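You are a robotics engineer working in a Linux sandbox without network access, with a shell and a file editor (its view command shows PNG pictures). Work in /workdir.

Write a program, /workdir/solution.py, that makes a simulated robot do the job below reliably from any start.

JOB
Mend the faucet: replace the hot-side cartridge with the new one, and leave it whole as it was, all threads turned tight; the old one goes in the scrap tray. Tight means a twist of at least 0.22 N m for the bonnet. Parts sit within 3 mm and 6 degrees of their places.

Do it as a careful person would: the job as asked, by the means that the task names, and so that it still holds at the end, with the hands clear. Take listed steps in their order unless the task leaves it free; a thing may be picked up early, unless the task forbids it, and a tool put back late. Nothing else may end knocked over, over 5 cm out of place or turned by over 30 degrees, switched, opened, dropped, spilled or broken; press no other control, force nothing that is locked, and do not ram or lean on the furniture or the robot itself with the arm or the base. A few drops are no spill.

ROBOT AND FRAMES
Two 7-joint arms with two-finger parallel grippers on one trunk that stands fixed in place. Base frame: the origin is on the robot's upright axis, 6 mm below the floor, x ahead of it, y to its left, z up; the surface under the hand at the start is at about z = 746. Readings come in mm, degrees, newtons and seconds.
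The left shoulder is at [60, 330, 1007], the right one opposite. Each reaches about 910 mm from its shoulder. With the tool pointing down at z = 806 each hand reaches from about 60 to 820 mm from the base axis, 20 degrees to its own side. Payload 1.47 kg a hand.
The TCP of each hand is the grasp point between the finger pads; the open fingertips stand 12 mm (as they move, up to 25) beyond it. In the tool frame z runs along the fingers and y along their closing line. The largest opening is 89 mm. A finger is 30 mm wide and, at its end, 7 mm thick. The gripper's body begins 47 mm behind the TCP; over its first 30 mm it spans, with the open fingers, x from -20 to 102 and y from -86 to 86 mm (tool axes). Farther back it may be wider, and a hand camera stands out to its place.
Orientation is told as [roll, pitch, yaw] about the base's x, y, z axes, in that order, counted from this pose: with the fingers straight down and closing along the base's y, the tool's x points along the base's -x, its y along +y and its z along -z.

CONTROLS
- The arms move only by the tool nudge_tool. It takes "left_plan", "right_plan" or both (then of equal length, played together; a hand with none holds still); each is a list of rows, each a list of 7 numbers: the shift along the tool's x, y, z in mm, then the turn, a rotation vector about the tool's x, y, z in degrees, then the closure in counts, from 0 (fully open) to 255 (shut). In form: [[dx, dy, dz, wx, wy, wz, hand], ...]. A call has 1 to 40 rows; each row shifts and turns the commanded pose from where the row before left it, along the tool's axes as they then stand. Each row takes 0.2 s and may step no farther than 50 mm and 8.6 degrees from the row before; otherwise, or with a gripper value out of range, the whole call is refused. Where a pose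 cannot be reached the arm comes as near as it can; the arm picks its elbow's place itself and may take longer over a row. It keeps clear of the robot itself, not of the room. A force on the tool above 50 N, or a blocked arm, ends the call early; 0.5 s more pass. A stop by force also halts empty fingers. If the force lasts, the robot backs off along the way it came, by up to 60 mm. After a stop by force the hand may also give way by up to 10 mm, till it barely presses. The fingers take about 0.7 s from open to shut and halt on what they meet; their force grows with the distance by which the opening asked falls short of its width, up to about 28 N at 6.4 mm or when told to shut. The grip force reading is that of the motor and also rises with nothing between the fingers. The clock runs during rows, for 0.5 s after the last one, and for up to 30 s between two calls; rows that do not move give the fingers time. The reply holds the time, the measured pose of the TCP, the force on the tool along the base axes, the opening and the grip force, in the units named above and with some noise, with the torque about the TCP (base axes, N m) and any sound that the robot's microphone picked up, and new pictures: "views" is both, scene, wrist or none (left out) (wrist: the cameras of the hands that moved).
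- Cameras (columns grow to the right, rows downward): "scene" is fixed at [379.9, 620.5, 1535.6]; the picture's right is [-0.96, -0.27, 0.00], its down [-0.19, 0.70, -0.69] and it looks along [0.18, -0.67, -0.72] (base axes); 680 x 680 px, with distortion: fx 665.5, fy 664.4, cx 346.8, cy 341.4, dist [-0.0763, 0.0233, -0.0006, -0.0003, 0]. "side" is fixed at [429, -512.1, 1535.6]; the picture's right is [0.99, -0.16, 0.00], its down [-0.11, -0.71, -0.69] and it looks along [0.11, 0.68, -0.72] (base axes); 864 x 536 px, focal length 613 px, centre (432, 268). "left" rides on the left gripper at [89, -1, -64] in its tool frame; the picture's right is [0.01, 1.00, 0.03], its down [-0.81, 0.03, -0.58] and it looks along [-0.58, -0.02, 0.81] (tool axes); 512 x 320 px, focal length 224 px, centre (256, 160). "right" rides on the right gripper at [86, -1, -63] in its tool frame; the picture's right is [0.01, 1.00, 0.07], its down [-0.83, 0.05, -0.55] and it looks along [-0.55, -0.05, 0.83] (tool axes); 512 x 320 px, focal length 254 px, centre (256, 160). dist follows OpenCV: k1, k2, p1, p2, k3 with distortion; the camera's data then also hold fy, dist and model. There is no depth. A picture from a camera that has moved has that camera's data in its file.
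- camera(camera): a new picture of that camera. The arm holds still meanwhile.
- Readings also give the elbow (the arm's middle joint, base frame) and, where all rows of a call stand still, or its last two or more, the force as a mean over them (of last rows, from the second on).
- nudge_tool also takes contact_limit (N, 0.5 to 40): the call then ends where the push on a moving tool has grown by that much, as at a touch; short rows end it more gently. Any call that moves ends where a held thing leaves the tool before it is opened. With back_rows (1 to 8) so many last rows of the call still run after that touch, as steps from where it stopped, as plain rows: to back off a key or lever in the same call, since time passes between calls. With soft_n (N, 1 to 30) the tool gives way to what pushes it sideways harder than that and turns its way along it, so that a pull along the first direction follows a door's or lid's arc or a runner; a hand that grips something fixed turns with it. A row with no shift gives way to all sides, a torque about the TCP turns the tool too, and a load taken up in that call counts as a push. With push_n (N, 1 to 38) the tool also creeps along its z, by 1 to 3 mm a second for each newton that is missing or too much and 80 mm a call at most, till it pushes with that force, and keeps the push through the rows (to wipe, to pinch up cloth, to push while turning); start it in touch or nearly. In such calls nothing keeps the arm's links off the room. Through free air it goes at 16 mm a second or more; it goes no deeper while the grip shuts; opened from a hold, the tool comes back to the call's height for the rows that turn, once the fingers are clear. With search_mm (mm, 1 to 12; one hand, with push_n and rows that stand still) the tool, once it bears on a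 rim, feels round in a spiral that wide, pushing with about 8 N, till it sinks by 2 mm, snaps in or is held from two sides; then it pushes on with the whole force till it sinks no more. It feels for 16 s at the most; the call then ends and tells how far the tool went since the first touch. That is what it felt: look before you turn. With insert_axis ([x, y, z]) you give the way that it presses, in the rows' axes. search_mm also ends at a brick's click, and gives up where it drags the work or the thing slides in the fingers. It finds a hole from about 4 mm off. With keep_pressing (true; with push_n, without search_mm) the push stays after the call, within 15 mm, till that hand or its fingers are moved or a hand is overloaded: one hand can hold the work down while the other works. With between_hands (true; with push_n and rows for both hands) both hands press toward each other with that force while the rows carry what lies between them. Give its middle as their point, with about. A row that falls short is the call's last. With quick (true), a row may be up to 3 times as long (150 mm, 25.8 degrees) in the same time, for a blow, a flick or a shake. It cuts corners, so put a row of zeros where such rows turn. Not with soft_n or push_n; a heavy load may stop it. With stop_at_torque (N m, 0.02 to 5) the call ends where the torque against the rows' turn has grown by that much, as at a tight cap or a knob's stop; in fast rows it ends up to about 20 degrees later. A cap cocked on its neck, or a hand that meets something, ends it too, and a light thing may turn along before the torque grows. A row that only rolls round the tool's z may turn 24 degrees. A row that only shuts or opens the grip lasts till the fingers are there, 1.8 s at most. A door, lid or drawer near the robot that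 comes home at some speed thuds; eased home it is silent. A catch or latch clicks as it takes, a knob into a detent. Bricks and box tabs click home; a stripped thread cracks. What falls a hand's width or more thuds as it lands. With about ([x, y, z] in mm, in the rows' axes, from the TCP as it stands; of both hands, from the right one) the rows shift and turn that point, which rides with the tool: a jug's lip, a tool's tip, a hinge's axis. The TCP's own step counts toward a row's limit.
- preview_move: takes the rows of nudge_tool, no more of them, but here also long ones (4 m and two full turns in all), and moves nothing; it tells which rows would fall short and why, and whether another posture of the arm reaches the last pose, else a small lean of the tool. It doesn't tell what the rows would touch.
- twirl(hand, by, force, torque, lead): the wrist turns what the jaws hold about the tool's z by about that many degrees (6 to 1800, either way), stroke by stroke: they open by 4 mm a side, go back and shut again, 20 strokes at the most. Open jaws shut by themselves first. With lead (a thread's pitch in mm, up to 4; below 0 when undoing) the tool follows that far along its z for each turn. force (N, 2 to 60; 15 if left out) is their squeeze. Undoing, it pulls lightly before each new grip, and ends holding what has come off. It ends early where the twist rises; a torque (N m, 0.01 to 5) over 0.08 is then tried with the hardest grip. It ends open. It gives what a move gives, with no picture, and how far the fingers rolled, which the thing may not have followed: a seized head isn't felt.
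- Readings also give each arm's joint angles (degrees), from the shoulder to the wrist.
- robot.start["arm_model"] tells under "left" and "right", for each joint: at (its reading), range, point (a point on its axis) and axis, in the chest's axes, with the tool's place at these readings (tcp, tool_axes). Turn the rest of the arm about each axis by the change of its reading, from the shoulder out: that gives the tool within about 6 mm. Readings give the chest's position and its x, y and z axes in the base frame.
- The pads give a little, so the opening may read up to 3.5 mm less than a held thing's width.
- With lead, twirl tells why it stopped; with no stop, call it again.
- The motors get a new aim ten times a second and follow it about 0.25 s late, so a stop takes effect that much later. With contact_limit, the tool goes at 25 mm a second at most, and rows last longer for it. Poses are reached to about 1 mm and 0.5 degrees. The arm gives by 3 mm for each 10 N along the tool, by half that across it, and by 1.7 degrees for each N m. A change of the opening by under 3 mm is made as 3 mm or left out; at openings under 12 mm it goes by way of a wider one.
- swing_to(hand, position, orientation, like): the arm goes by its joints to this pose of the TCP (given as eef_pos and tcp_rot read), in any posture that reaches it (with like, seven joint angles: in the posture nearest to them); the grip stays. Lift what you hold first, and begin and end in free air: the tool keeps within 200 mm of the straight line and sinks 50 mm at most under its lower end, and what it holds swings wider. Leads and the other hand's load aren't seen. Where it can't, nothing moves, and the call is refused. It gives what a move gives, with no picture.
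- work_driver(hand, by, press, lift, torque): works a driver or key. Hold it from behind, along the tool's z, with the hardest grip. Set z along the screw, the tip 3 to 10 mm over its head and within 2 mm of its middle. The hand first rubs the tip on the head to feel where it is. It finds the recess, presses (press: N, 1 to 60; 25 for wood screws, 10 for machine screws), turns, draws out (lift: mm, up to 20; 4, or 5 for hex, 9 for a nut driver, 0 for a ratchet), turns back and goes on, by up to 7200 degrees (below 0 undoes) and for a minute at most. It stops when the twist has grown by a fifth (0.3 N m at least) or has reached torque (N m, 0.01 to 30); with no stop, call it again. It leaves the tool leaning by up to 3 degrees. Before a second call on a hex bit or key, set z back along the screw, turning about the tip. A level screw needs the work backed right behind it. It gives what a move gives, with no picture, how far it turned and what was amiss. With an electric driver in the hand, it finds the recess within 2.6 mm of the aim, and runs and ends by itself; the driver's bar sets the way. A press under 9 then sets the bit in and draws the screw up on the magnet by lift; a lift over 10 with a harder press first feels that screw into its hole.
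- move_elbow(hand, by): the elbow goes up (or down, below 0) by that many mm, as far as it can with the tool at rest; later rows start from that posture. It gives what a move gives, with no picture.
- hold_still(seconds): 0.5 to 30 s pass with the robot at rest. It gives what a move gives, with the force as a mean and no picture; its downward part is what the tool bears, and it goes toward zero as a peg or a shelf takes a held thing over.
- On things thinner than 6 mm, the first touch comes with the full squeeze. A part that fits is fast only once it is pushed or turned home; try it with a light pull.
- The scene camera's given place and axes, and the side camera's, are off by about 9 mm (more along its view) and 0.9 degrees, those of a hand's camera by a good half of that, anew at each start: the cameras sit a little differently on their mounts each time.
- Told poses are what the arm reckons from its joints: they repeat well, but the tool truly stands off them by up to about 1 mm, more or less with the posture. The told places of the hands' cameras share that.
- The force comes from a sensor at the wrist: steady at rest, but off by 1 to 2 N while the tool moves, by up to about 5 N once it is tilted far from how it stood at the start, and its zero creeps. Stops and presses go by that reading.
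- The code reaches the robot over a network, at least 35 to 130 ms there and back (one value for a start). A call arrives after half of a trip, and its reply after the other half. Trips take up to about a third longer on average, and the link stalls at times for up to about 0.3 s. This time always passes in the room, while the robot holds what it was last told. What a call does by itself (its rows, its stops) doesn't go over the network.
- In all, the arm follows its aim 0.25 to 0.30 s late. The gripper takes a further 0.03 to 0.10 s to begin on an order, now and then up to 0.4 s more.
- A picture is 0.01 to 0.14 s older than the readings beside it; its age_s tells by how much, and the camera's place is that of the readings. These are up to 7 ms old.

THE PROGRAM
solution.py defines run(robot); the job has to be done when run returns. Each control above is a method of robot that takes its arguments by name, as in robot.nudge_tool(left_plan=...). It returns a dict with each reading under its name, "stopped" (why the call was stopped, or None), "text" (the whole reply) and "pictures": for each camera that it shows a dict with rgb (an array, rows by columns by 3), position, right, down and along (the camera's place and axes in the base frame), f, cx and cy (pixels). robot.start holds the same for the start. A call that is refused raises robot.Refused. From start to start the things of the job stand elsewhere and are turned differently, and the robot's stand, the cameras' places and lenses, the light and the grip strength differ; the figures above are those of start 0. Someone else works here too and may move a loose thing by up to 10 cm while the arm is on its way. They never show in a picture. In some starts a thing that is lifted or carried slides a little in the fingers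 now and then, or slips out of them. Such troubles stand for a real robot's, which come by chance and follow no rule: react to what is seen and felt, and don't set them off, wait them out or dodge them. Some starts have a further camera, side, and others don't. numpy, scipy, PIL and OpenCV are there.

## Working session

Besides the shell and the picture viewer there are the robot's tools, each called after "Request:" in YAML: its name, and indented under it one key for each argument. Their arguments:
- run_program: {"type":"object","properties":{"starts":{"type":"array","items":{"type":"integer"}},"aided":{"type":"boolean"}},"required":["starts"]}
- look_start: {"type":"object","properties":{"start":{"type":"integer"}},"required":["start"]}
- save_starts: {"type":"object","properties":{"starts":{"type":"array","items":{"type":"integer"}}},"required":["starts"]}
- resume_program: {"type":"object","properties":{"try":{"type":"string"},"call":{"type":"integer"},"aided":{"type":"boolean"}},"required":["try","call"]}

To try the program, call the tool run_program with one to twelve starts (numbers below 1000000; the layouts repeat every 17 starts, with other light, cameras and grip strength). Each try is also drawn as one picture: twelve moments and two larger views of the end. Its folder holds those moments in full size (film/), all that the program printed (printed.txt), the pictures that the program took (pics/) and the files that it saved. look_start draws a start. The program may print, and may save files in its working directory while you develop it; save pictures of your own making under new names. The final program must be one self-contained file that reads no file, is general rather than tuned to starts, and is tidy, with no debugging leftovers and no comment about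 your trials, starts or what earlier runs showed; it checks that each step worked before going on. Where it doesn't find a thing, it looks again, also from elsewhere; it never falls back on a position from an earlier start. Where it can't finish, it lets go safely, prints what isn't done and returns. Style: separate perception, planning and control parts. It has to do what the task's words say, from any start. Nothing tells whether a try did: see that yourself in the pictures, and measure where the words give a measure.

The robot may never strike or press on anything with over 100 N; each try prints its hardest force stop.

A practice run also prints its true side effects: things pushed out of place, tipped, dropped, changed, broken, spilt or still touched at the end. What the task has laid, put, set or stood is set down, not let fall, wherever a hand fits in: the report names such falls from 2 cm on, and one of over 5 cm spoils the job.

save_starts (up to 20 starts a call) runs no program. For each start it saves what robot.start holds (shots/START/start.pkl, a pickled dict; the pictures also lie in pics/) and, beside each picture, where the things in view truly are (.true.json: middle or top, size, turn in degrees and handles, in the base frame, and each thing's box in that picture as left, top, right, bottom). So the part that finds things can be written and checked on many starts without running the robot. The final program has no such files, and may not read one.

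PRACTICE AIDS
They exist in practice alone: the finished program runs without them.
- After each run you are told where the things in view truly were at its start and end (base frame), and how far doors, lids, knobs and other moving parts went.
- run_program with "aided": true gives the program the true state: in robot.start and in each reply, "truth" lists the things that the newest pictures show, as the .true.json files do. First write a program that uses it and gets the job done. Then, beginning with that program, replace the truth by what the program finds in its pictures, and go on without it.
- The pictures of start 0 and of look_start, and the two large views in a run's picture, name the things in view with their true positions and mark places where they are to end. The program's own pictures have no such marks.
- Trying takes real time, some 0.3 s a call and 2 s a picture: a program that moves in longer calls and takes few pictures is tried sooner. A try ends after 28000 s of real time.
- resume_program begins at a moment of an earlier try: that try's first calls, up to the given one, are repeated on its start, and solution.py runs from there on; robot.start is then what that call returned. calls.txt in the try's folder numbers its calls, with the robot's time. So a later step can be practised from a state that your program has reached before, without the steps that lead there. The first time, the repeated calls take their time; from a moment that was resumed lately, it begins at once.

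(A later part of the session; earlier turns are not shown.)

```bash
cd /workdir && ls && wc -l src/* dev/* && cat src/a_geometry.py src/b_models.py
```

```text
dev
mont.py
my
pics
runs
shots
solution.py
src
start0
tr.py
   94 src/a_geometry.py
  180 src/b_models.py
  368 src/c_perception.py
   30 dev/arm0.py
   16 dev/e1.py
   20 dev/e2.py
   26 dev/e3.py
   25 dev/e4.py
   22 dev/e5.py
    5 dev/e6.py
   38 dev/geo.py
   43 dev/lib0.py
   16 dev/off.py
   61 dev/probe.py
   37 dev/probe2.py
  981 total
"""Replace the hot-side cartridge of a bridge faucet with a two-armed robot.

The file has five parts: geometry, perception, planning, control and the job itself.
Lengths are in mm, angles in degrees, and places in the robot's base frame.
"""
from dataclasses import dataclass, field
from functools import cached_property

import cv2
import numpy as np
from scipy import ndimage
from scipy.optimize import least_squares
from scipy.spatial.transform import Rotation

# ======================================================================================
# Geometry
# ======================================================================================

UP = np.array([0.0, 0.0, 1.0])
TOOL_DOWN = np.diag([-1.0, 1.0, -1.0])


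class Trouble(Exception):
    """A step that could not be done."""


def unit(vector):
    return vector / np.maximum(np.linalg.norm(vector, axis=-1, keepdims=True), 1e-9)


def turn(vector):
    """The rotation matrix of a rotation vector."""
    return Rotation.from_rotvec(vector, degrees=True).as_matrix()


def turn_vector(matrix):
    return Rotation.from_matrix(matrix).as_rotvec(degrees=True)


def swing(source, target):
    """The shortest rotation vector that takes one direction to another."""
    normal = np.cross(source, target)
    return unit(normal) * np.degrees(np.arctan2(np.linalg.norm(normal), source @ target))


def level(angle):
    """Horizontal unit vectors at the given bearings."""
    angle = np.radians(angle)
    return np.stack([np.cos(angle), np.sin(angle), np.zeros_like(angle)], axis=-1)


def bearing(vector):
    return np.degrees(np.arctan2(vector[1], vector[0]))


def at_height(point, z):
    return np.array([point[0], point[1], z])


def apart(first, second):
    """Horizontal distance."""
    return np.linalg.norm((first - second)[..., :2], axis=-1)


@dataclass
class Pose:
    place: np.ndarray
    axes: np.ndarray = field(default_factory=lambda: np.eye(3))

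    @property
    def z(self):
        return self.axes[:, 2]

    def apply(self, points):
        return np.asarray(points, float) @ self.axes.T + self.place

    def local(self, points):
        return (points - self.place) @ self.axes

    def inverse(self):
        return Pose(-self.place @ self.axes, self.axes.T)

    def shifted(self, shift):
        return Pose(self.place + shift, self.axes)

    def __matmul__(self, other):
        return Pose(self.apply(other.place), self.axes @ other.axes)


def tool_pose(place, yaw, lean=0.0):
    """Fingers down, turned by yaw; a positive lean about the closing line lifts the camera."""
    return Pose(np.asarray(place, float), turn(UP * yaw) @ turn([0, lean, 0]) @ TOOL_DOWN)


# ======================================================================================
# Models of the things. They are given for a faucet whose handles are 200 mm apart; the
# true size is measured.
# ======================================================================================

BENCH_Z = 746.0
HANDLE_SPACING = 200.0
CAP_HEIGHT = 170.0
CAP_RADIUS = 6.3
BLOCK_HALF = np.array([44.0, 157.0])
BLOCK_HEIGHT = 24.0
TRAY_HEIGHT = 22.0
TRAY_FLOOR = 4.0
LEAFLET_WIDTH = 420.0
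LEAFLET_SLOPE = 0.5


def line(start, end, spacing):
    start, end = np.array(start, float), np.array(end, float)
    return np.linspace(start, end, int(np.linalg.norm((end - start)[:3]) / spacing) + 2)


class Lathe:
    """A solid of revolution. Profile rows: height, radius, whether that ring shows as a line."""

    def __init__(self, profile, scale, frame=None):
        profile = np.array(profile, float)
        self.z, self.r = profile[:, :2].T * scale
        self.marked = profile[:, 2] > 0
        self.frame = frame or Pose(np.zeros(3))
        counts = (6 + 2.4 * self.r).astype(int)
        self.ring = np.repeat(np.arange(len(counts)), counts)
        self.out = level(np.concatenate([np.arange(n) * 360 / n for n in counts]))
        self.rings = self.out * self.r[self.ring, None] + UP * self.z[self.ring, None]

    def contains(self, points):
        local = self.frame.local(points)
        limit = np.interp(local[..., 2], self.z, self.r, left=0, right=0)
        return np.hypot(local[..., 0], local[..., 1]) < limit - 0.25

    def contour(self, eye):
        """Points and tangents of the outline and of the marked rings, as seen from eye."""
        eye = self.frame.local(eye)
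        dz = np.diff(np.r_[self.z[0], self.z, self.z[-1]])
        dr = np.diff(np.r_[0, self.r, 0])
        sight = eye - self.rings
        radial = np.sum(sight * self.out, axis=1)
        below, above = (dz[i] * radial - dr[i] * sight[:, 2] > 0 for i in (self.ring, self.ring + 1))
        shown = (below != above) | (self.marked[self.ring] & below)
        points, tangents = [self.rings[shown]], [self.out[shown][:, [1, 0, 2]] * [-1, 1, 0]]
        for z, r, rise, flare in zip(self.z, self.r, dz[1:-1], dr[1:-1]):
            cosine = (r + flare * (eye[2] - z) / max(rise, 1e-6)) / max(np.hypot(*eye[:2]), 1e-6)
            if rise < 1.5 or abs(cosine) >= 1:
                continue
            count = int(np.hypot(rise, flare) / 2.5) + 1
            share = (np.arange(count)[:, None] + 0.5) / count
            for out in level(bearing(eye) + np.degrees(np.arccos(cosine)) * np.array([-1, 1])):
                points.append(out * (r + share * flare) + UP * (z + share * rise))
                tangents.append(np.tile(unit(out * flare + UP * rise), (count, 1)))
        return self.frame.apply(np.vstack(points)), np.vstack(tangents) @ self.frame.axes.T


class Shape:
    """A turned part. Its frame stands at the middle of its foot, z along its axis."""

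    def __init__(self, lathes):
        self.lathes = lathes
        self.points = np.vstack([lathe.frame.apply(lathe.rings) for lathe in lathes])
        self.height = self.points[:, 2].max()
        self.middle = UP * self.height / 2

    def contour(self, eye):
        points, tangents = map(np.vstack, zip(*(lathe.contour(eye) for lathe in self.lathes)))
        probes = points[:, None] + unit(eye - points)[:, None] * np.geomspace(1, 55, 18)[:, None]
        hidden = np.any([lathe.contains(probes) for lathe in self.lathes], axis=(0, 2))
        return points[~hidden], tangents[~hidden]


class Rim:
    """The rim of a tray. Its frame lies on the bench, under the rim's middle."""

    def __init__(self, length, width):
        self.half = np.array([length, width]) / 2
        self.middle = UP * TRAY_HEIGHT
        x, y = self.half
        sides = [line([9 - x, s * y, 0], [x - 9, s * y, 0], 3) for s in (-1, 1)]
        sides += [line([s * x, 9 - y, 0], [s * x, y - 9, 0], 2) for s in (-1, 1)]
        self.rim = np.vstack(sides) + self.middle
        self.tangents = np.vstack([np.tile(unit(s[1] - s[0]), (len(s), 1)) for s in sides])
        self.points = np.vstack([self.rim, self.rim - self.middle])

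    def contour(self, _eye):
        return self.rim, self.tangents


def resting(shape, axes, middle, floor):
    """The pose in which a shape, turned so, rests on a floor with its middle over a point."""
    place = middle - axes @ shape.middle
    return Pose(at_height(place, floor - (shape.points @ axes[2]).min()), axes)


def cartridge_shape(scale):
    return Shape([Lathe([(0, 10.6, 1), (27, 10.8, 0), (34, 10.6, 1), (34, 4, 1), (66, 4, 0),
                         (67, 3, 0)], scale)])


def bonnet_shape(scale):
    return Shape([Lathe([(0, 16, 1), (0, 21, 1), (19, 21, 0), (24.5, 20, 1), (29.5, 10.3, 1),
                         (35.2, 8.7, 1), (35.2, 4.6, 1)], scale)])


def handle_shape(scale):
    hub = Lathe([(0, 4.5, 1), (0, 9.8, 1), (5, 9.6, 0), (14, 7.2, 0), (22, 10.6, 0), (23.5, 10.6, 1),
                 (26.6, 8.6, 0), (27.2, CAP_RADIUS, 1)], scale)
    spoke = [(6, 3.7, 0), (19.5, 3.1, 0), (21.8, 5.3, 0), (26, 5.4, 0), (28.5, 3, 0)]
    frames = [Pose(UP * 18 * scale, turn(UP * yaw) @ turn([0, 90, 0])) for yaw in (0, 90, 180, 270)]
    return Shape([hub] + [Lathe(spoke, scale, frame) for frame in frames])


class Faucet:
    """The fixed body of the faucet, placed by the caps of its two handles.

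    Its frame lies on the bench between the pillars, with x pointing away from the spout.
    """

    def __init__(self, hot, cold):
        self.hot, self.cold = hot, cold
        self.scale = apart(hot, cold) / HANDLE_SPACING
        self.bench = (hot[2] + cold[2]) / 2 - CAP_HEIGHT * self.scale
        self.yaw = bearing(hot - cold) % 180 - 90
        self.frame = Pose(at_height((hot + cold) / 2, self.bench), turn(UP * self.yaw))
        self.block_top = self.bench + BLOCK_HEIGHT * self.scale
        cold_y = 100 * np.sign(self.frame.local(cold)[1])
        chains = [[(0, -100, 85, 10), (0, 100, 85, 10)], [(0, 0, 85, 19), (0, 0, 116, 17)],
                  [(0, 0, 113, 10), (-42, 0, 117, 10), (-86, 0, 138, 10), (-112, 0, 141, 11),
                   (-136, 0, 126, 11), (-140, 0, 102, 13)],
                  [(0, cold_y, 112, 22), (0, cold_y, 122, 22), (0, cold_y, 140, 11), (0, cold_y, 164, 12)],
                  [(-24, cold_y, 161, 6), (24, cold_y, 161, 6)],
                  [(0, cold_y - 24, 161, 6), (0, cold_y + 24, 161, 6)]]
        chains += [[(0, y, 20, 28), (0, y, 45, 15), (0, y, 80, 20), (0, y, 96, 20)] for y in (-100, 100)]
        balls = np.vstack([line(a, b, 5) for chain in chains for a, b in zip(chain, chain[1:])])
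        self.balls = np.c_[self.frame.apply(balls[:, :3] * self.scale), balls[:, 3] * self.scale]

    def on_axis(self, height):
        """The point on the hot side's axis at a height of the model."""
        return at_height(self.hot, self.bench + height * self.scale)

    def off_block(self, points):
        """How far points lie outside the block's footprint."""
        return (np.abs(self.frame.local(points)[..., :2]) - BLOCK_HALF * self.scale).max(axis=-1)


def fingertip(opening):
    """How far the fingertips stand beyond the TCP."""
    return 25 - 13 * (max(opening, 0) / 89) ** 2.3


def finger_boxes(opening):
    """Boxes (low corner, high corner) in the tool frame that hold the fingers and their links."""
    tip, gap = fingertip(opening), opening / 2
    one = np.array([[(-15, gap, tip - 12), (15, gap + 7, tip)],
                    [(-15, gap, tip - 50), (15, gap + 14, tip - 10)],
                    [(-15, gap - 2, tip - 65), (15, gap + 28, tip - 42)],
                    [(-15, 0.5 * gap, -100), (15, 52 + 0.8 * gap, tip - 60)]])
    return np.vstack([one, np.sort(one * [1, -1, 1], axis=1)])


BODY_BOXES = np.array([[(-26, -54, -85), (26, 54, -47)],
                       [(-39, -54, -200), (39, 54, -85)],
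                       [(-63, -46, -126), (-30, 46, -84)],
                       [(72, -17, -88), (113, 17, -45)],
                       [(30, -8, -115), (85, 8, -72)],
                       [(-55, -55, -300), (55, 55, -195)]], float)


def corners(boxes):
    choice = np.indices((2, 2, 2)).reshape(3, -1).T
    return np.where(choice, boxes[:, 1:], boxes[:, :1])
```

```bash
cd /workdir && cat src/c_perception.py; cat dev/off.py tr.py mont.py
```

```text
# ======================================================================================
# Perception
# ======================================================================================

EDGE_BINS = 16


def sample(image, pixels):
    """Bilinear values of an image at (column, row) positions; zero outside it."""
    flat = np.clip(pixels, -9, 9999).reshape(len(pixels), -1, 2).astype(np.float32)
    return cv2.remap(image, flat, None, cv2.INTER_LINEAR).reshape(pixels.shape[:-1] + image.shape[2:])


class View:
    """A picture with its camera. For a hand camera, tool and opening tell where the fingers are."""

    def __init__(self, picture, tool=None, opening=0.0):
        self.rgb = picture["rgb"]
        self.size = np.array(self.rgb.shape[1::-1])
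        axes = np.array([picture[key] for key in ("right", "down", "along")], float).T
        self.told = self.camera = Pose(np.array(picture["position"], float), axes)
        self.focal = np.array([picture["f"], picture.get("fy", picture["f"])])
        self.centre = np.array([picture["cx"], picture["cy"]]) - 0.5
        self.bend = np.array(picture.get("dist", (0, 0))[:2], float)
        self.tool, self.opening = tool, opening

    def correct(self, mount):
        """Take the camera's error on its mount into account."""
        self.camera = self.told @ mount
        return self

    def _stretch(self, flat):
        square = np.minimum(np.sum(flat ** 2, axis=-1, keepdims=True), 2.5)
        return 1 + square * (self.bend[0] + square * self.bend[1])

    def project(self, points):
        local = self.camera.local(points)
        flat = local[..., :2] / np.maximum(local[..., 2:], 1.0)
        return flat * self._stretch(flat) * self.focal + self.centre

    def ray(self, pixels):
        flat = seen = (np.asarray(pixels) - self.centre) / self.focal
        for _ in range(4):
            flat = seen / self._stretch(flat)
        return unit(np.concatenate([flat, np.ones_like(flat[..., :1])], axis=-1) @ self.camera.axes.T)

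    def on_level(self, pixels, z):
        """Where the rays through pixels meet the level z."""
        rays = self.ray(pixels)
        return self.camera.place + rays * (z - self.camera.place[2]) / np.minimum(rays[..., 2:], -1e-3)

    def pixel_size(self, points):
        return np.maximum(self.camera.local(points)[..., 2], 1.0) / self.focal[0]

    @cached_property
    def log(self):
        return np.log(cv2.GaussianBlur(self.rgb.astype(np.float32), (0, 0), 0.7) + 20)

    @cached_property
    def clear(self):
        """One where the picture shows the room, zero where it shows the fingers."""
        mask = np.zeros(self.rgb.shape[:2], np.uint8)
        mask[2:-2, 2:-2] = 1
        if self.tool is not None:
            for box in corners(finger_boxes(self.opening)):
                outline = cv2.convexHull(self.project(self.tool.apply(box)).astype(np.int32))
                cv2.fillConvexPoly(mask, outline, 0)
        return cv2.erode(mask, np.ones((7, 7), np.uint8)).astype(np.float32)

    def clear_of(self, balls):
        """The same mask with some balls (x, y, z, radius) taken out as well."""
        mask = self.clear.copy()
        sight = unit(balls[:, :3] - self.camera.place)
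        side = unit(np.cross(sight, self.camera.axes[:, 1]))
        cosine, sine = level(np.arange(0, 360, 30.0)).T[:2, :, None]
        for ball, a, b in zip(balls, side, np.cross(sight, side)):
            if self.camera.local(ball[:3])[2] > 1.5 * ball[3]:
                outline = self.project(ball[:3] + (ball[3] + 2) * (cosine * a + sine * b))
                cv2.fillConvexPoly(mask, np.round(outline).astype(np.int32), 0)
        return mask

    @cached_property
    def tensor(self):
        """The products xx, xy and yy of the colour gradient."""
        gx, gy = (cv2.Scharr(self.log, cv2.CV_32F, *order) / 32 for order in ((1, 0), (0, 1)))
        return np.dstack([np.sum(a * b, axis=2) for a, b in ((gx, gx), (gx, gy), (gy, gy))])

    @cached_property
    def grain(self):
        """The squared gradient that noise and the bench's grain stay under."""
        return max(5 * np.median(self.tensor[..., 0] + self.tensor[..., 2]), 0.05 ** 2)

    def edge_match(self, tensor, normals):
        """The gradient across the normals, and from 0 to 1 how much it is like an edge there."""
        x, y = normals[..., 0], normals[..., 1]
        across = np.maximum(tensor[..., 0] * x * x + 2 * tensor[..., 1] * x * y + tensor[..., 2] * y * y, 0)
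        total = tensor[..., 0] + tensor[..., 2]
        return np.sqrt(across), np.maximum(3 * across - 2 * total, 0) / (total + self.grain)

    @cached_property
    def edge_maps(self):
        normals = level(np.arange(EDGE_BINS) * 180 / EDGE_BINS).astype(np.float32)
        return np.array([cv2.GaussianBlur(self.edge_match(self.tensor, n)[1], (0, 0), 1.0) for n in normals])

    def contour(self, shape, pose):
        """A shape's contour: its points, their pixels and their normals in the picture."""
        points, tangents = shape.contour(pose.local(self.camera.place))
        pixels = self.project(pose.apply(points))
        along = unit(self.project(pose.apply(points + 0.1 * tangents)) - pixels)
        return points, pixels, along[:, ::-1] * [1, -1]

    def sees(self, points, balls):
        """Which points are in the picture and hidden neither by the fingers nor by the balls."""
        return (sample(self.clear, self.project(points)) > 0.5) & in_sight(self.camera.place, points, balls)


def in_sight(eye, points, balls):
    offsets = balls[:, :3] - eye
    along = unit(points - eye) @ offsets.T
    hit = np.sum(offsets ** 2, axis=1) - along ** 2 < balls[:, 3] ** 2
    return ~np.any(hit & (along > 0) & (along < np.linalg.norm(points - eye, axis=1)[:, None]), axis=1)


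def peak_offsets(values, weights, offsets):
    """For each row of values, the offset of its weightiest local maximum, and its column."""
    inner = values[:, 1:-1]
    peaks = (inner >= values[:, :-2]) & (inner > values[:, 2:])
    best = np.argmax(np.where(peaks, weights[:, 1:-1], -1), axis=1) + 1
    rows = np.arange(len(values))
    before, top, after = (values[rows, best + step] for step in (-1, 0, 1))
    fraction = np.clip((after - before) / np.maximum(4 * top - 2 * before - 2 * after, 1e-9), -1, 1)
    return offsets[best] + fraction * (offsets[1] - offsets[0]), best


# ---- The handles' caps, and the hand cameras' places ----------------------------------

HOT, COLD = 0, 1


def cap_likeness(view, side, pixels, z):
    """How much the picture looks like a red or blue disc in a white ring, lying at level z."""
    ring = level(np.arange(0, 360, 30.0)) * CAP_RADIUS
    spots = view.on_level(pixels, z)[:, None]
    disc, rim = (sample(view.log, view.project(spots + ring * share)) for share in (0.5, 1.3))
    tint = np.array([1, -1.4, 0.4] if side == HOT else [-1, 0, 1])
    whiter = rim.min(axis=2) - disc.min(axis=2)
    tinted = disc @ tint - rim @ tint
    neutral = np.ptp(rim, axis=2).mean(axis=1) < 0.5
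    return np.percentile(np.minimum(whiter, tinted), 15, axis=1) * neutral


def cap_candidates(view, side, z):
    """Places on the level z where the picture may show a cap, with their likeness, best first."""
    tint = view.log @ np.float32([1, -1.4, 0.4] if side == HOT else [-1, 0, 1])
    tint = cv2.morphologyEx(tint, cv2.MORPH_TOPHAT, np.ones((45, 45), np.uint8))
    pixels = np.argwhere((tint > 0.15) & (view.clear > 0))[:30000, ::-1]
    found = []
    if len(pixels):
        likeness, spots = cap_likeness(view, side, pixels, z), view.on_level(pixels, z)
        while likeness.max() > 0.06 and len(found) < 6:
            found.append((spots[likeness.argmax()], likeness.max()))
            likeness[apart(spots, found[-1][0]) < 20] = 0
    return found


def find_caps(views, z):
    """The red and the blue cap on which the views agree best, and how many views show them."""
    pairs = []
    for view in views:
        reds, blues = (cap_candidates(view, side, z) for side in (HOT, COLD))
        pairs += [(np.array([hot, cold]), min(a, b)) for hot, a in reds for cold, b in blues
                  if 0.8 < apart(hot, cold) / HANDLE_SPACING < 1.3]
    if not pairs:
        return None, 0
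    places, weights = map(np.array, zip(*pairs))
    agree = apart(places[:, None], places[None]).max(axis=2) < 70
    chosen = agree[np.argmax(agree @ weights)]
    return np.average(places[chosen], axis=0, weights=weights[chosen]), int(chosen.sum())


def cap_pixel(view, side, near, within):
    """The pixel of a cap's exact middle, or None where no whole cap shows near that point."""
    spots = [spot for spot, _ in cap_candidates(view, side, near[2]) if apart(spot, near) < within]
    if not spots:
        return None
    spot, radius = spots[0], CAP_RADIUS
    out = level(np.arange(0, 360, 7.5))
    paleness = np.exp(view.log[..., 1 if side == HOT else 0])
    for span in (3.0, 1.5):
        radii = radius + np.linspace(-span, span, 25)
        pixels = view.project(spot + out[:, None] * radii[:, None])
        slope = ndimage.gaussian_filter1d(sample(paleness, pixels), 2, axis=1, order=1, mode="nearest")
        edge, _ = peak_offsets(slope, slope, radii)
        circle = least_squares(lambda x: out[:, :2] @ x[:2] + x[2] - edge, [0, 0, radius],
                               loss="cauchy", f_scale=0.2)
        spot, radius = spot + [*circle.x[:2], 0], circle.x[2]
    is_round = np.percentile(np.abs(circle.fun), 75) < 0.3 and 0.7 < radius / CAP_RADIUS < 1.35
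    return view.project(spot) if is_round and sample(view.clear, pixels).mean() > 0.9 else None


def adjust(sightings, caps, caps_doubt):
    """The caps' places and the camera's mount error that explain (view, side, pixel) sightings."""
    def unpack(x):
        return caps + x[6:].reshape(2, 3), Pose(x[:3], turn(x[3:6]))

    def misses(x):
        places, mount = unpack(x)
        seen = [(view.correct(mount).project(places[side]) - pixel) * view.pixel_size(places[side]) / 0.25
                for view, side, pixel in sightings]
        seen = np.arcsinh(np.ravel(seen) / 2) * 2
        return np.r_[seen, x[:3] / 4, x[3:6] / 0.5, x[6:] / caps_doubt, (places[0, 2] - places[1, 2]) / 0.4]

    solution = least_squares(misses, np.zeros(12))
    return *unpack(solution.x), 0.25 * np.sqrt(np.mean(solution.fun[:2 * len(sightings)] ** 2))


# ---- Loose things, found by their contours --------------------------------------------

@dataclass
class Match:
    shape: object
    pose: Pose
    score: float = 0.0

    @property
    def middle(self):
        return self.pose.apply(self.shape.middle)


def scan(view, attitudes, floor, wanted, balls, count=5):
    """The best rough matches in one view for (shape, axes) attitudes that rest on a floor.

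    wanted tells for points whether to search there; what the balls cover is left out.
    """
    tile, pad = 40, 140
    mask = view.clear_of(balls)
    maps = np.pad(view.edge_maps * mask + 0.2 * (1 - mask), ((0, 0), (pad, pad), (pad, pad)),
                  constant_values=0.2)
    busy = cv2.dilate(cv2.blur(view.edge_maps.max(axis=0) * mask, (5, 5)), np.ones((tile, tile), np.uint8))
    shifts = np.mgrid[0:tile, 0:tile].reshape(2, -1).T - tile // 2
    shifts = shifts[shifts.sum(axis=1) % 2 == 0]
    stride = np.array([1, maps.shape[2]])
    matches = []
    for centre in np.mgrid[tile // 2:view.size[0]:tile, tile // 2:view.size[1]:tile].reshape(2, -1).T:
        tried = shifts[wanted(view.on_level(centre + shifts, floor + 15))]
        if not len(tried) or busy[centre[1], centre[0]] < 0.4:
            continue
        for shape, axes in attitudes:
            z = resting(shape, axes, np.zeros(3), floor).apply(shape.middle)[2]
            _, pixels, normals = view.contour(shape, resting(shape, axes, view.on_level(centre, z), floor))
            if np.abs(pixels - centre).max() > pad - tile:
                continue
            bins = np.round(bearing(normals.T) * EDGE_BINS / 180).astype(int) % EDGE_BINS
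            cells = bins * maps[0].size + (np.round(pixels).astype(int) + pad) @ stride
            scores = maps.ravel()[cells[:, None] + tried @ stride].mean(axis=0)
            middle = view.on_level(centre + tried[scores.argmax()], z)
            matches.append(Match(shape, resting(shape, axes, middle, floor), scores.max()))
    return distinct(matches, count, alike=2)


def distinct(matches, count, alike=1):
    """The best matches, with at most so many alike ones at one spot."""
    kept = []
    for match in sorted(matches, key=lambda m: -m.score):
        if len(kept) < count and sum(apart(match.middle, other.middle) < 25 for other in kept) < alike:
            kept.append(match)
    return kept


def edge_offsets(view, shape, pose, balls, span):
    """For the visible contour: points, normals, pixels to the nearest edge, its quality; share seen."""
    points, pixels, normals = view.contour(shape, pose)
    offsets = np.arange(-span, span + 0.1, 0.5)
    tensor = sample(view.tensor, pixels[:, None] + normals[:, None] * offsets[:, None])
    strength, likeness = view.edge_match(tensor, normals[:, None])
    weights = likeness * np.sqrt(strength) * np.exp(-(offsets / span) ** 2)
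    miss, column = peak_offsets(strength, weights, offsets)
    quality = likeness[np.arange(len(miss)), column] * (np.abs(miss) < span - 0.4)
    seen = view.sees(pose.apply(points), balls)
    return pose.apply(points)[seen], normals[seen], miss[seen], quality[seen], seen.mean()


def refine(shape, guess, views, balls, doubt, axes=np.eye(3), spans=(6, 4, 3, 2, 2)):
    """Fit a shape's pose to the edges in some views.

    doubt is how far the guess may be off along and about the given axes.
    """
    pivot = guess.apply(shape.middle)
    prior = np.diag(1 / np.square(doubt, dtype=float))
    change, pose = np.zeros(6), guess
    for span in spans:
        normal, pull = prior.copy(), -prior @ change
        for view in views:
            points, normals, miss, quality, _ = edge_offsets(view, shape, pose, balls, span)
            arms = points - pose.apply(shape.middle)
            motions = list(axes.T) + [np.cross(np.radians(axis), arms) for axis in axes.T]
            pixels = view.project(points)
            slopes = np.array([np.sum((view.project(points + m) - pixels) * normals, axis=1) for m in motions])
            weights = 0.3 * quality / (1 + (3 * miss / span) ** 2)
            normal += (slopes * weights) @ slopes.T
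            pull += slopes @ (weights * miss)
        change += np.linalg.solve(normal, pull)
        turned = turn(axes @ change[3:]) @ guess.axes
        pose = Pose(pivot + axes @ change[:3] - turned @ shape.middle, turned)
    return Match(shape, pose, support(shape, pose, views, balls))


def support(shape, pose, views, balls):
    """From 0 to 1, how much of a shape's visible contour lies on edges."""
    agreed = shown = 0.0
    for view in views:
        _, _, miss, quality, share = edge_offsets(view, shape, pose, balls, 3)
        if share > 0.15:
            slack = max(1.2, 0.8 / view.pixel_size(pose.place))
            agreed += share * np.mean(quality * np.exp(-0.5 * (miss / slack) ** 2))
            shown += share
    return agreed / max(shown, 0.4)


def find_resting(views, attitudes, floor, wanted, balls, doubt):
    """Matches for a thing that rests on a floor, fitted to all the views, best first."""
    rough = [match for view in views for match in scan(view, attitudes, floor, wanted, balls)]
    fitted = [refine(m.shape, m.pose, views, balls, doubt) for m in distinct(rough, 14, alike=3)]
    return distinct(fitted, 5)


def brassiness(views, match, balls):
    """How much redder than blue a part looks along its axis: high for brass, low for lime scale."""
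    axis = match.pose.apply(line([0, 0, 5], UP * (match.shape.height - 5), 2))
    colours = np.vstack([sample(view.log, view.project(axis))[view.sees(axis, balls)] for view in views])
    return np.median(colours[:, 0] - colours[:, 2]) if len(colours) else 0.0


# ---- The bench and the leaflet --------------------------------------------------------

def bare_spots(views, faucet, radius):
    """Points of the bench around which the views show nothing but bare wood."""
    cell = 4
    x, y = np.mgrid[-420:120:cell, -560:560:cell]
    grid = faucet.frame.place + np.dstack([x, y, np.zeros_like(x)])
    bare = np.zeros(x.shape, bool)
    disc = cv2.getStructuringElement(cv2.MORPH_ELLIPSE, (2 * radius // cell + 1,) * 2)
    for view in views:
        detail = np.linalg.norm(view.log - cv2.GaussianBlur(view.log, (0, 0), 2.0), axis=2)
        plain = (cv2.blur(detail, (3, 3)) < 0.04 + 2 * np.median(detail)) * view.clear
        plain = cv2.erode(plain, np.ones((3, 3), np.uint8))
        bare |= cv2.erode((sample(plain, view.project(grid)) > 0.5).astype(np.uint8), disc) > 0
    return grid[::5, ::5][bare[::5, ::5]]


def find_leaflet(views, faucet):
    """The frame of the leaflet's lower edge behind the faucet, x pointing into the leaflet."""
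    depths, widths = np.arange(55.0, 300, 1.5), np.arange(-460.0, 460, 10)
    best, found = 0.0, None
    for slant in np.arange(-26, 26.1, 0.5):
        frame = faucet.frame @ Pose(np.zeros(3), turn(UP * slant))
        grid = frame.apply(np.dstack([*np.meshgrid(depths, widths), np.zeros((len(widths), len(depths)))]))
        steps = 0
        for view in views:
            pixels = view.project(grid)
            paler = np.gradient(sample(view.log, pixels)[..., 2], axis=1)
            steps = steps + np.tanh(paler / 0.06) * sample(view.clear, pixels)
        steps = ndimage.uniform_filter1d(steps, int(LEAFLET_WIDTH / 10), axis=0, mode="constant")
        if steps.max() > best:
            best, found = steps.max(), Pose(grid.reshape(-1, 3)[steps.argmax()], frame.axes)
    return found if best > 0.5 else faucet.frame @ Pose(np.array([120.0, 0, 0]))


import sys,glob,pickle,time; sys.path[:0]=['/workdir','/workdir/dev']
import mont,tr
for f in sorted(glob.glob('/workdir/src/*.py')): exec(compile(open(f).read(),f,'exec'))
np.set_printoptions(suppress=True,precision=2,linewidth=200)
def mkview(r): return View(r['pic'],Pose(*r['pose']),r['w'])
def overlay(v,ms,S=2,box=None,mask=None):
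    im=v.rgb[...,::-1].copy()
    if mask is not None: im[mask<.5]=im[mask<.5]//2+np.uint8([90,0,0])
    im=cv2.resize(im,None,fx=S,fy=S,interpolation=cv2.INTER_CUBIC)
    for i,m in enumerate(ms):
        for q in (v.contour(m.shape,m.pose)[1]+.5)*S-.5:
            if abs(q).max()<1e4: cv2.circle(im,tuple((q*16).astype(int)),12,(0,255,0) if i==0 else (255,0,255),-1,cv2.LINE_AA,4)
    if box:
        u=np.clip(v.project(ms[0].middle),0,v.size)*S; u=u.astype(int); w=box*S
        im=cv2.copyMakeBorder(im,w,w,w,w,0)[u[1]:u[1]+2*w,u[0]:u[0]+2*w]
    return im
import json,glob,pickle,numpy as np,os
def truth(s):
    seen={}
    for f in sorted(glob.glob(f'shots/{s}/pics/*.true.json')):
        for t in json.load(open(f))['things']:
            t=dict(t); t.pop('box',None)
            seen[json.dumps(t)]=t
    out={}
    for t in seen.values():
        out.setdefault(t['name'],[]).append(t)
    return out
def start(s): return pickle.load(open(f'shots/{s}/start.pkl','rb'))
def allstarts(): return sorted(int(x) for x in os.listdir('shots'))
if __name__=='__main__':
  for s in sorted(allstarts(),key=lambda s:(s%17,s)):
    T=truth(s); d=start(s)
    g=lambda n,k='centre': [int(v) for v in T[n][0][k]] if n in T else None
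    print(s%17,s,'hot',g('hot cross handle'),g('hot cross handle','size')[0],'cold',g('cold cross handle')[:2],'new',g('new cartridge'),'tray',g('scrap dish','top'),'side' in d['pictures'],d['pictures']['scene']['position'].astype(int), int(d['pictures']['left']['f']),int(d['pictures']['right']['f']))
import sys,cv2,numpy as np
def mont(files,out,cols,w,labels=None):
    ims=[]
    for i,f in enumerate(files):
        im=cv2.imread(f) if isinstance(f,str) else f
        im=cv2.resize(im,(w,int(im.shape[0]*w/im.shape[1])),interpolation=cv2.INTER_AREA if w<im.shape[1] else cv2.INTER_CUBIC)
        lab=labels[i] if labels else (f[-28:] if isinstance(f,str) else str(i))
        cv2.putText(im,str(lab),(3,14),0,0.45,(0,0,0),3);cv2.putText(im,str(lab),(3,14),0,0.45,(255,255,255),1)
        ims.append(im)
    h=max(i.shape[0] for i in ims)
    rows=(len(ims)+cols-1)//cols
    M=np.zeros((rows*h,cols*w,3),np.uint8)
    for i,im in enumerate(ims):
        r,c=divmod(i,cols);M[r*h:r*h+im.shape[0],c*w:c*w+w]=im
    cv2.imwrite(out,M)
if __name__=='__main__':
    mont(sys.argv[4:],sys.argv[1],int(sys.argv[2]),int(sys.argv[3]))
```

```bash
cd /workdir && cat dev/arm0.py dev/probe2.py; ls runs | head -80
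```

```text
import pickle
class Arm:
    def __init__(s,rig,side):
        s.rig,s.side=rig,side; s.sign=1 if side=='left' else -1; s.shoulder=np.array([60,330*s.sign,1007.]); s.closure=0; s.aim=s.pose
    def read(s,n): return np.array(s.rig.last[f'{s.side}_{n}'],float)
    @property
    def pose(s): return Pose(s.read('eef_pos'),Rotation.from_euler('xyz',s.read('tcp_rot'),degrees=True).as_matrix()@TOOL_DOWN)
    def split(s,pose):
        lean=swing(-UP,pose.z); yaw=bearing(-(turn(-lean)@pose.axes)[:,0]); head=bearing(pose.place-s.shoulder)
        return np.r_[pose.place,lean,head+s.sign*((s.sign*(yaw-head)+15)%360-15)]
    def move(s,goal,step=35,still=0,tag='',**k):
        a,b=s.split(s.aim),s.split(goal); d=b-a
        n=int(max(1,np.ceil(np.linalg.norm(d[:3])/step),np.ceil(np.linalg.norm(d[3:])/7.5)))
        rows=[];prev=s.aim
        for v in np.linspace(a,b,n+1)[1:]:
            p=Pose(v[:3],turn(v[3:6])@turn(UP*v[6])@TOOL_DOWN); r=prev.inverse()@p; rows.append([*r.place,*turn_vector(r.axes)]); prev=p
        rows+=[[0]*6]*still; s.aim=goal
        for i in range(0,len(rows),40):
            o=s.play(rows[i:i+40],tag,**k)
            if o['stopped']: break
        return o
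    def play(s,rows,tag='',**k):
        o=s.rig.last=s.rig.r.nudge_tool(**{s.side+'_plan':[[*map(float,r),s.closure] for r in rows]},**k)
        extra=[l[:75] for l in o['text'].split('\n') if not l.startswith(('left_','right_','chest','time_s')) and 'joints allow' not in l]
        if tag or extra: print(tag,o['time_s'],s.read('eef_pos'),'err',(s.pose.place-s.aim.place).round(1),'F',s.read('force'),'M',s.read('moment'),'w',s.read('gripper_width'),extra,[(t['centre'],t['yaw'],t['tilt']) for t in o.get('truth',[]) if t['name'] in WATCH])
        if o['stopped'] or 'out of reach' in o['text'] or 'push_n' in k: s.aim=s.pose
        return o
    def grip(s,c): s.closure=c; return s.play([[0]*6],'grip' if c==255 else '')
class Rig: pass
WATCH=['hot cross handle','hot-side cartridge']
import sys
def run(robot):
    sys.stdout=open('log.txt','w',buffering=1)
    g=Rig(); g.r=robot; g.last=robot.start; L=Arm(g,'left'); R=Arm(g,'right'); rec=[]
    T={t['name']:t for t in robot.start['truth']}
    def snap(a,tag):
        o=robot.camera(camera=a.side); T.update({t['name']:t for t in o['truth']})
        rec.append(dict(tag=tag,cam=a.side,pic=o['pictures'][a.side],pose=(a.pose.place,a.pose.axes),w=float(a.read('gripper_width')),truth=o['truth']))
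        t=T['hot cross handle']
        if tag[0]=='h': print('   ',tag,t['centre'],t['yaw'],t['tilt'],'inhand',a.pose.local(np.array(t['centre'])).round(1),'new',T['new cartridge']['centre'],'tray',T['scrap dish']['top'])
    hot=at_height(T['hot cross handle']['centre'],T['hot cross handle']['foot_top_z'][1]); cold=at_height(T['cold cross handle']['centre'],hot[2])
    s=apart(hot,cold)/212; yaw=bearing(hot-cold)-90; mid=(hot+cold)/2; table=hot[2]-180*s
    R.move(tool_pose([470,mid[1]-230,1130],15,20),still=1); snap(R,'over')
    R.move(tool_pose([330,-380,1130],-30))
    L.move(tool_pose([470,mid[1]+100,1130],10,20),still=1); snap(L,'over')
    L.move(tool_pose(mid+[-70,20,130],yaw+10,0),still=2); snap(L,'cal')
    L.move(tool_pose(mid+[0,0,110],yaw+180,30),still=2); snap(L,'cal')
    for y in(300,190,90):
        L.move(tool_pose(hot+UP*30,yaw+y),still=2,tag='cal'); snap(L,'cal')
    G=tool_pose(hot-UP*8,yaw+90)
    spots=[hot+v for v in ([-60,160,0],[-130,70,0],[-200,160,0])]
    spot=max(spots,key=lambda p:min(apart(p,np.array(T['new cartridge']['centre'])),130))
    for cyc in range(2):
        L.grip(30);L.move(G,step=15); L.grip(255); L.move(G.shifted(UP*35),step=5,tag='pull'); snap(L,'h off')
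        L.move(tool_pose(at_height(spot,hot[2]+30),yaw+90)); L.move(tool_pose(at_height(spot,table+50),yaw+90),tag='low'); snap(L,'h low')
        if L.read('gripper_width')<10: break
        L.move(L.aim.shifted(-UP*40),step=3,contact_limit=4,tag='set'); z=L.pose.place[2]; L.grip(30); L.move(L.aim.shifted(UP*180)); L.move(G.shifted(UP*40))
        L.move(tool_pose(at_height(spot,hot[2]+30),yaw+90));L.move(tool_pose(at_height(spot,table+80),yaw+90),still=1); snap(L,'h parked')
        L.move(tool_pose(at_height(T['hot cross handle']['centre'],z),yaw+90),step=15,contact_limit=8); L.grip(255); snap(L,'h gripped')
        L.move(tool_pose(at_height(spot,hot[2]+30),yaw+90)); L.move(G.shifted(UP*35)); L.move(G.shifted(UP*28),still=2,tag='over'); snap(L,'h over')
        if L.read('gripper_width')<10: break
        L.move(G.shifted(-UP*3),step=3,contact_limit=5,tag='on'); snap(L,'h on')
        L.grip(30); L.move(G.shifted(UP*45)); L.grip(255); L.move(G.shifted(UP*25),step=3,contact_limit=3,tag='touch')
        for f in(12,20,28,37):
            if 'snap' in L.play([[0]*6]*8,f'press{f}',push_n=f)['text']: break
        L.move(G.shifted(UP*45),tag='end')
    pickle.dump(rec,open('rec.pkl','wb'))
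003_start0
004_start0
005_start0
006_start0
007_start0
008_start1
008_start2
008_start3
008_start4
008_start5
008_start6
009_start6
010_start6
011_start10
011_start11
011_start12
011_start13
011_start14
011_start15
011_start16
011_start20
011_start23
011_start7
011_start8
011_start9
```

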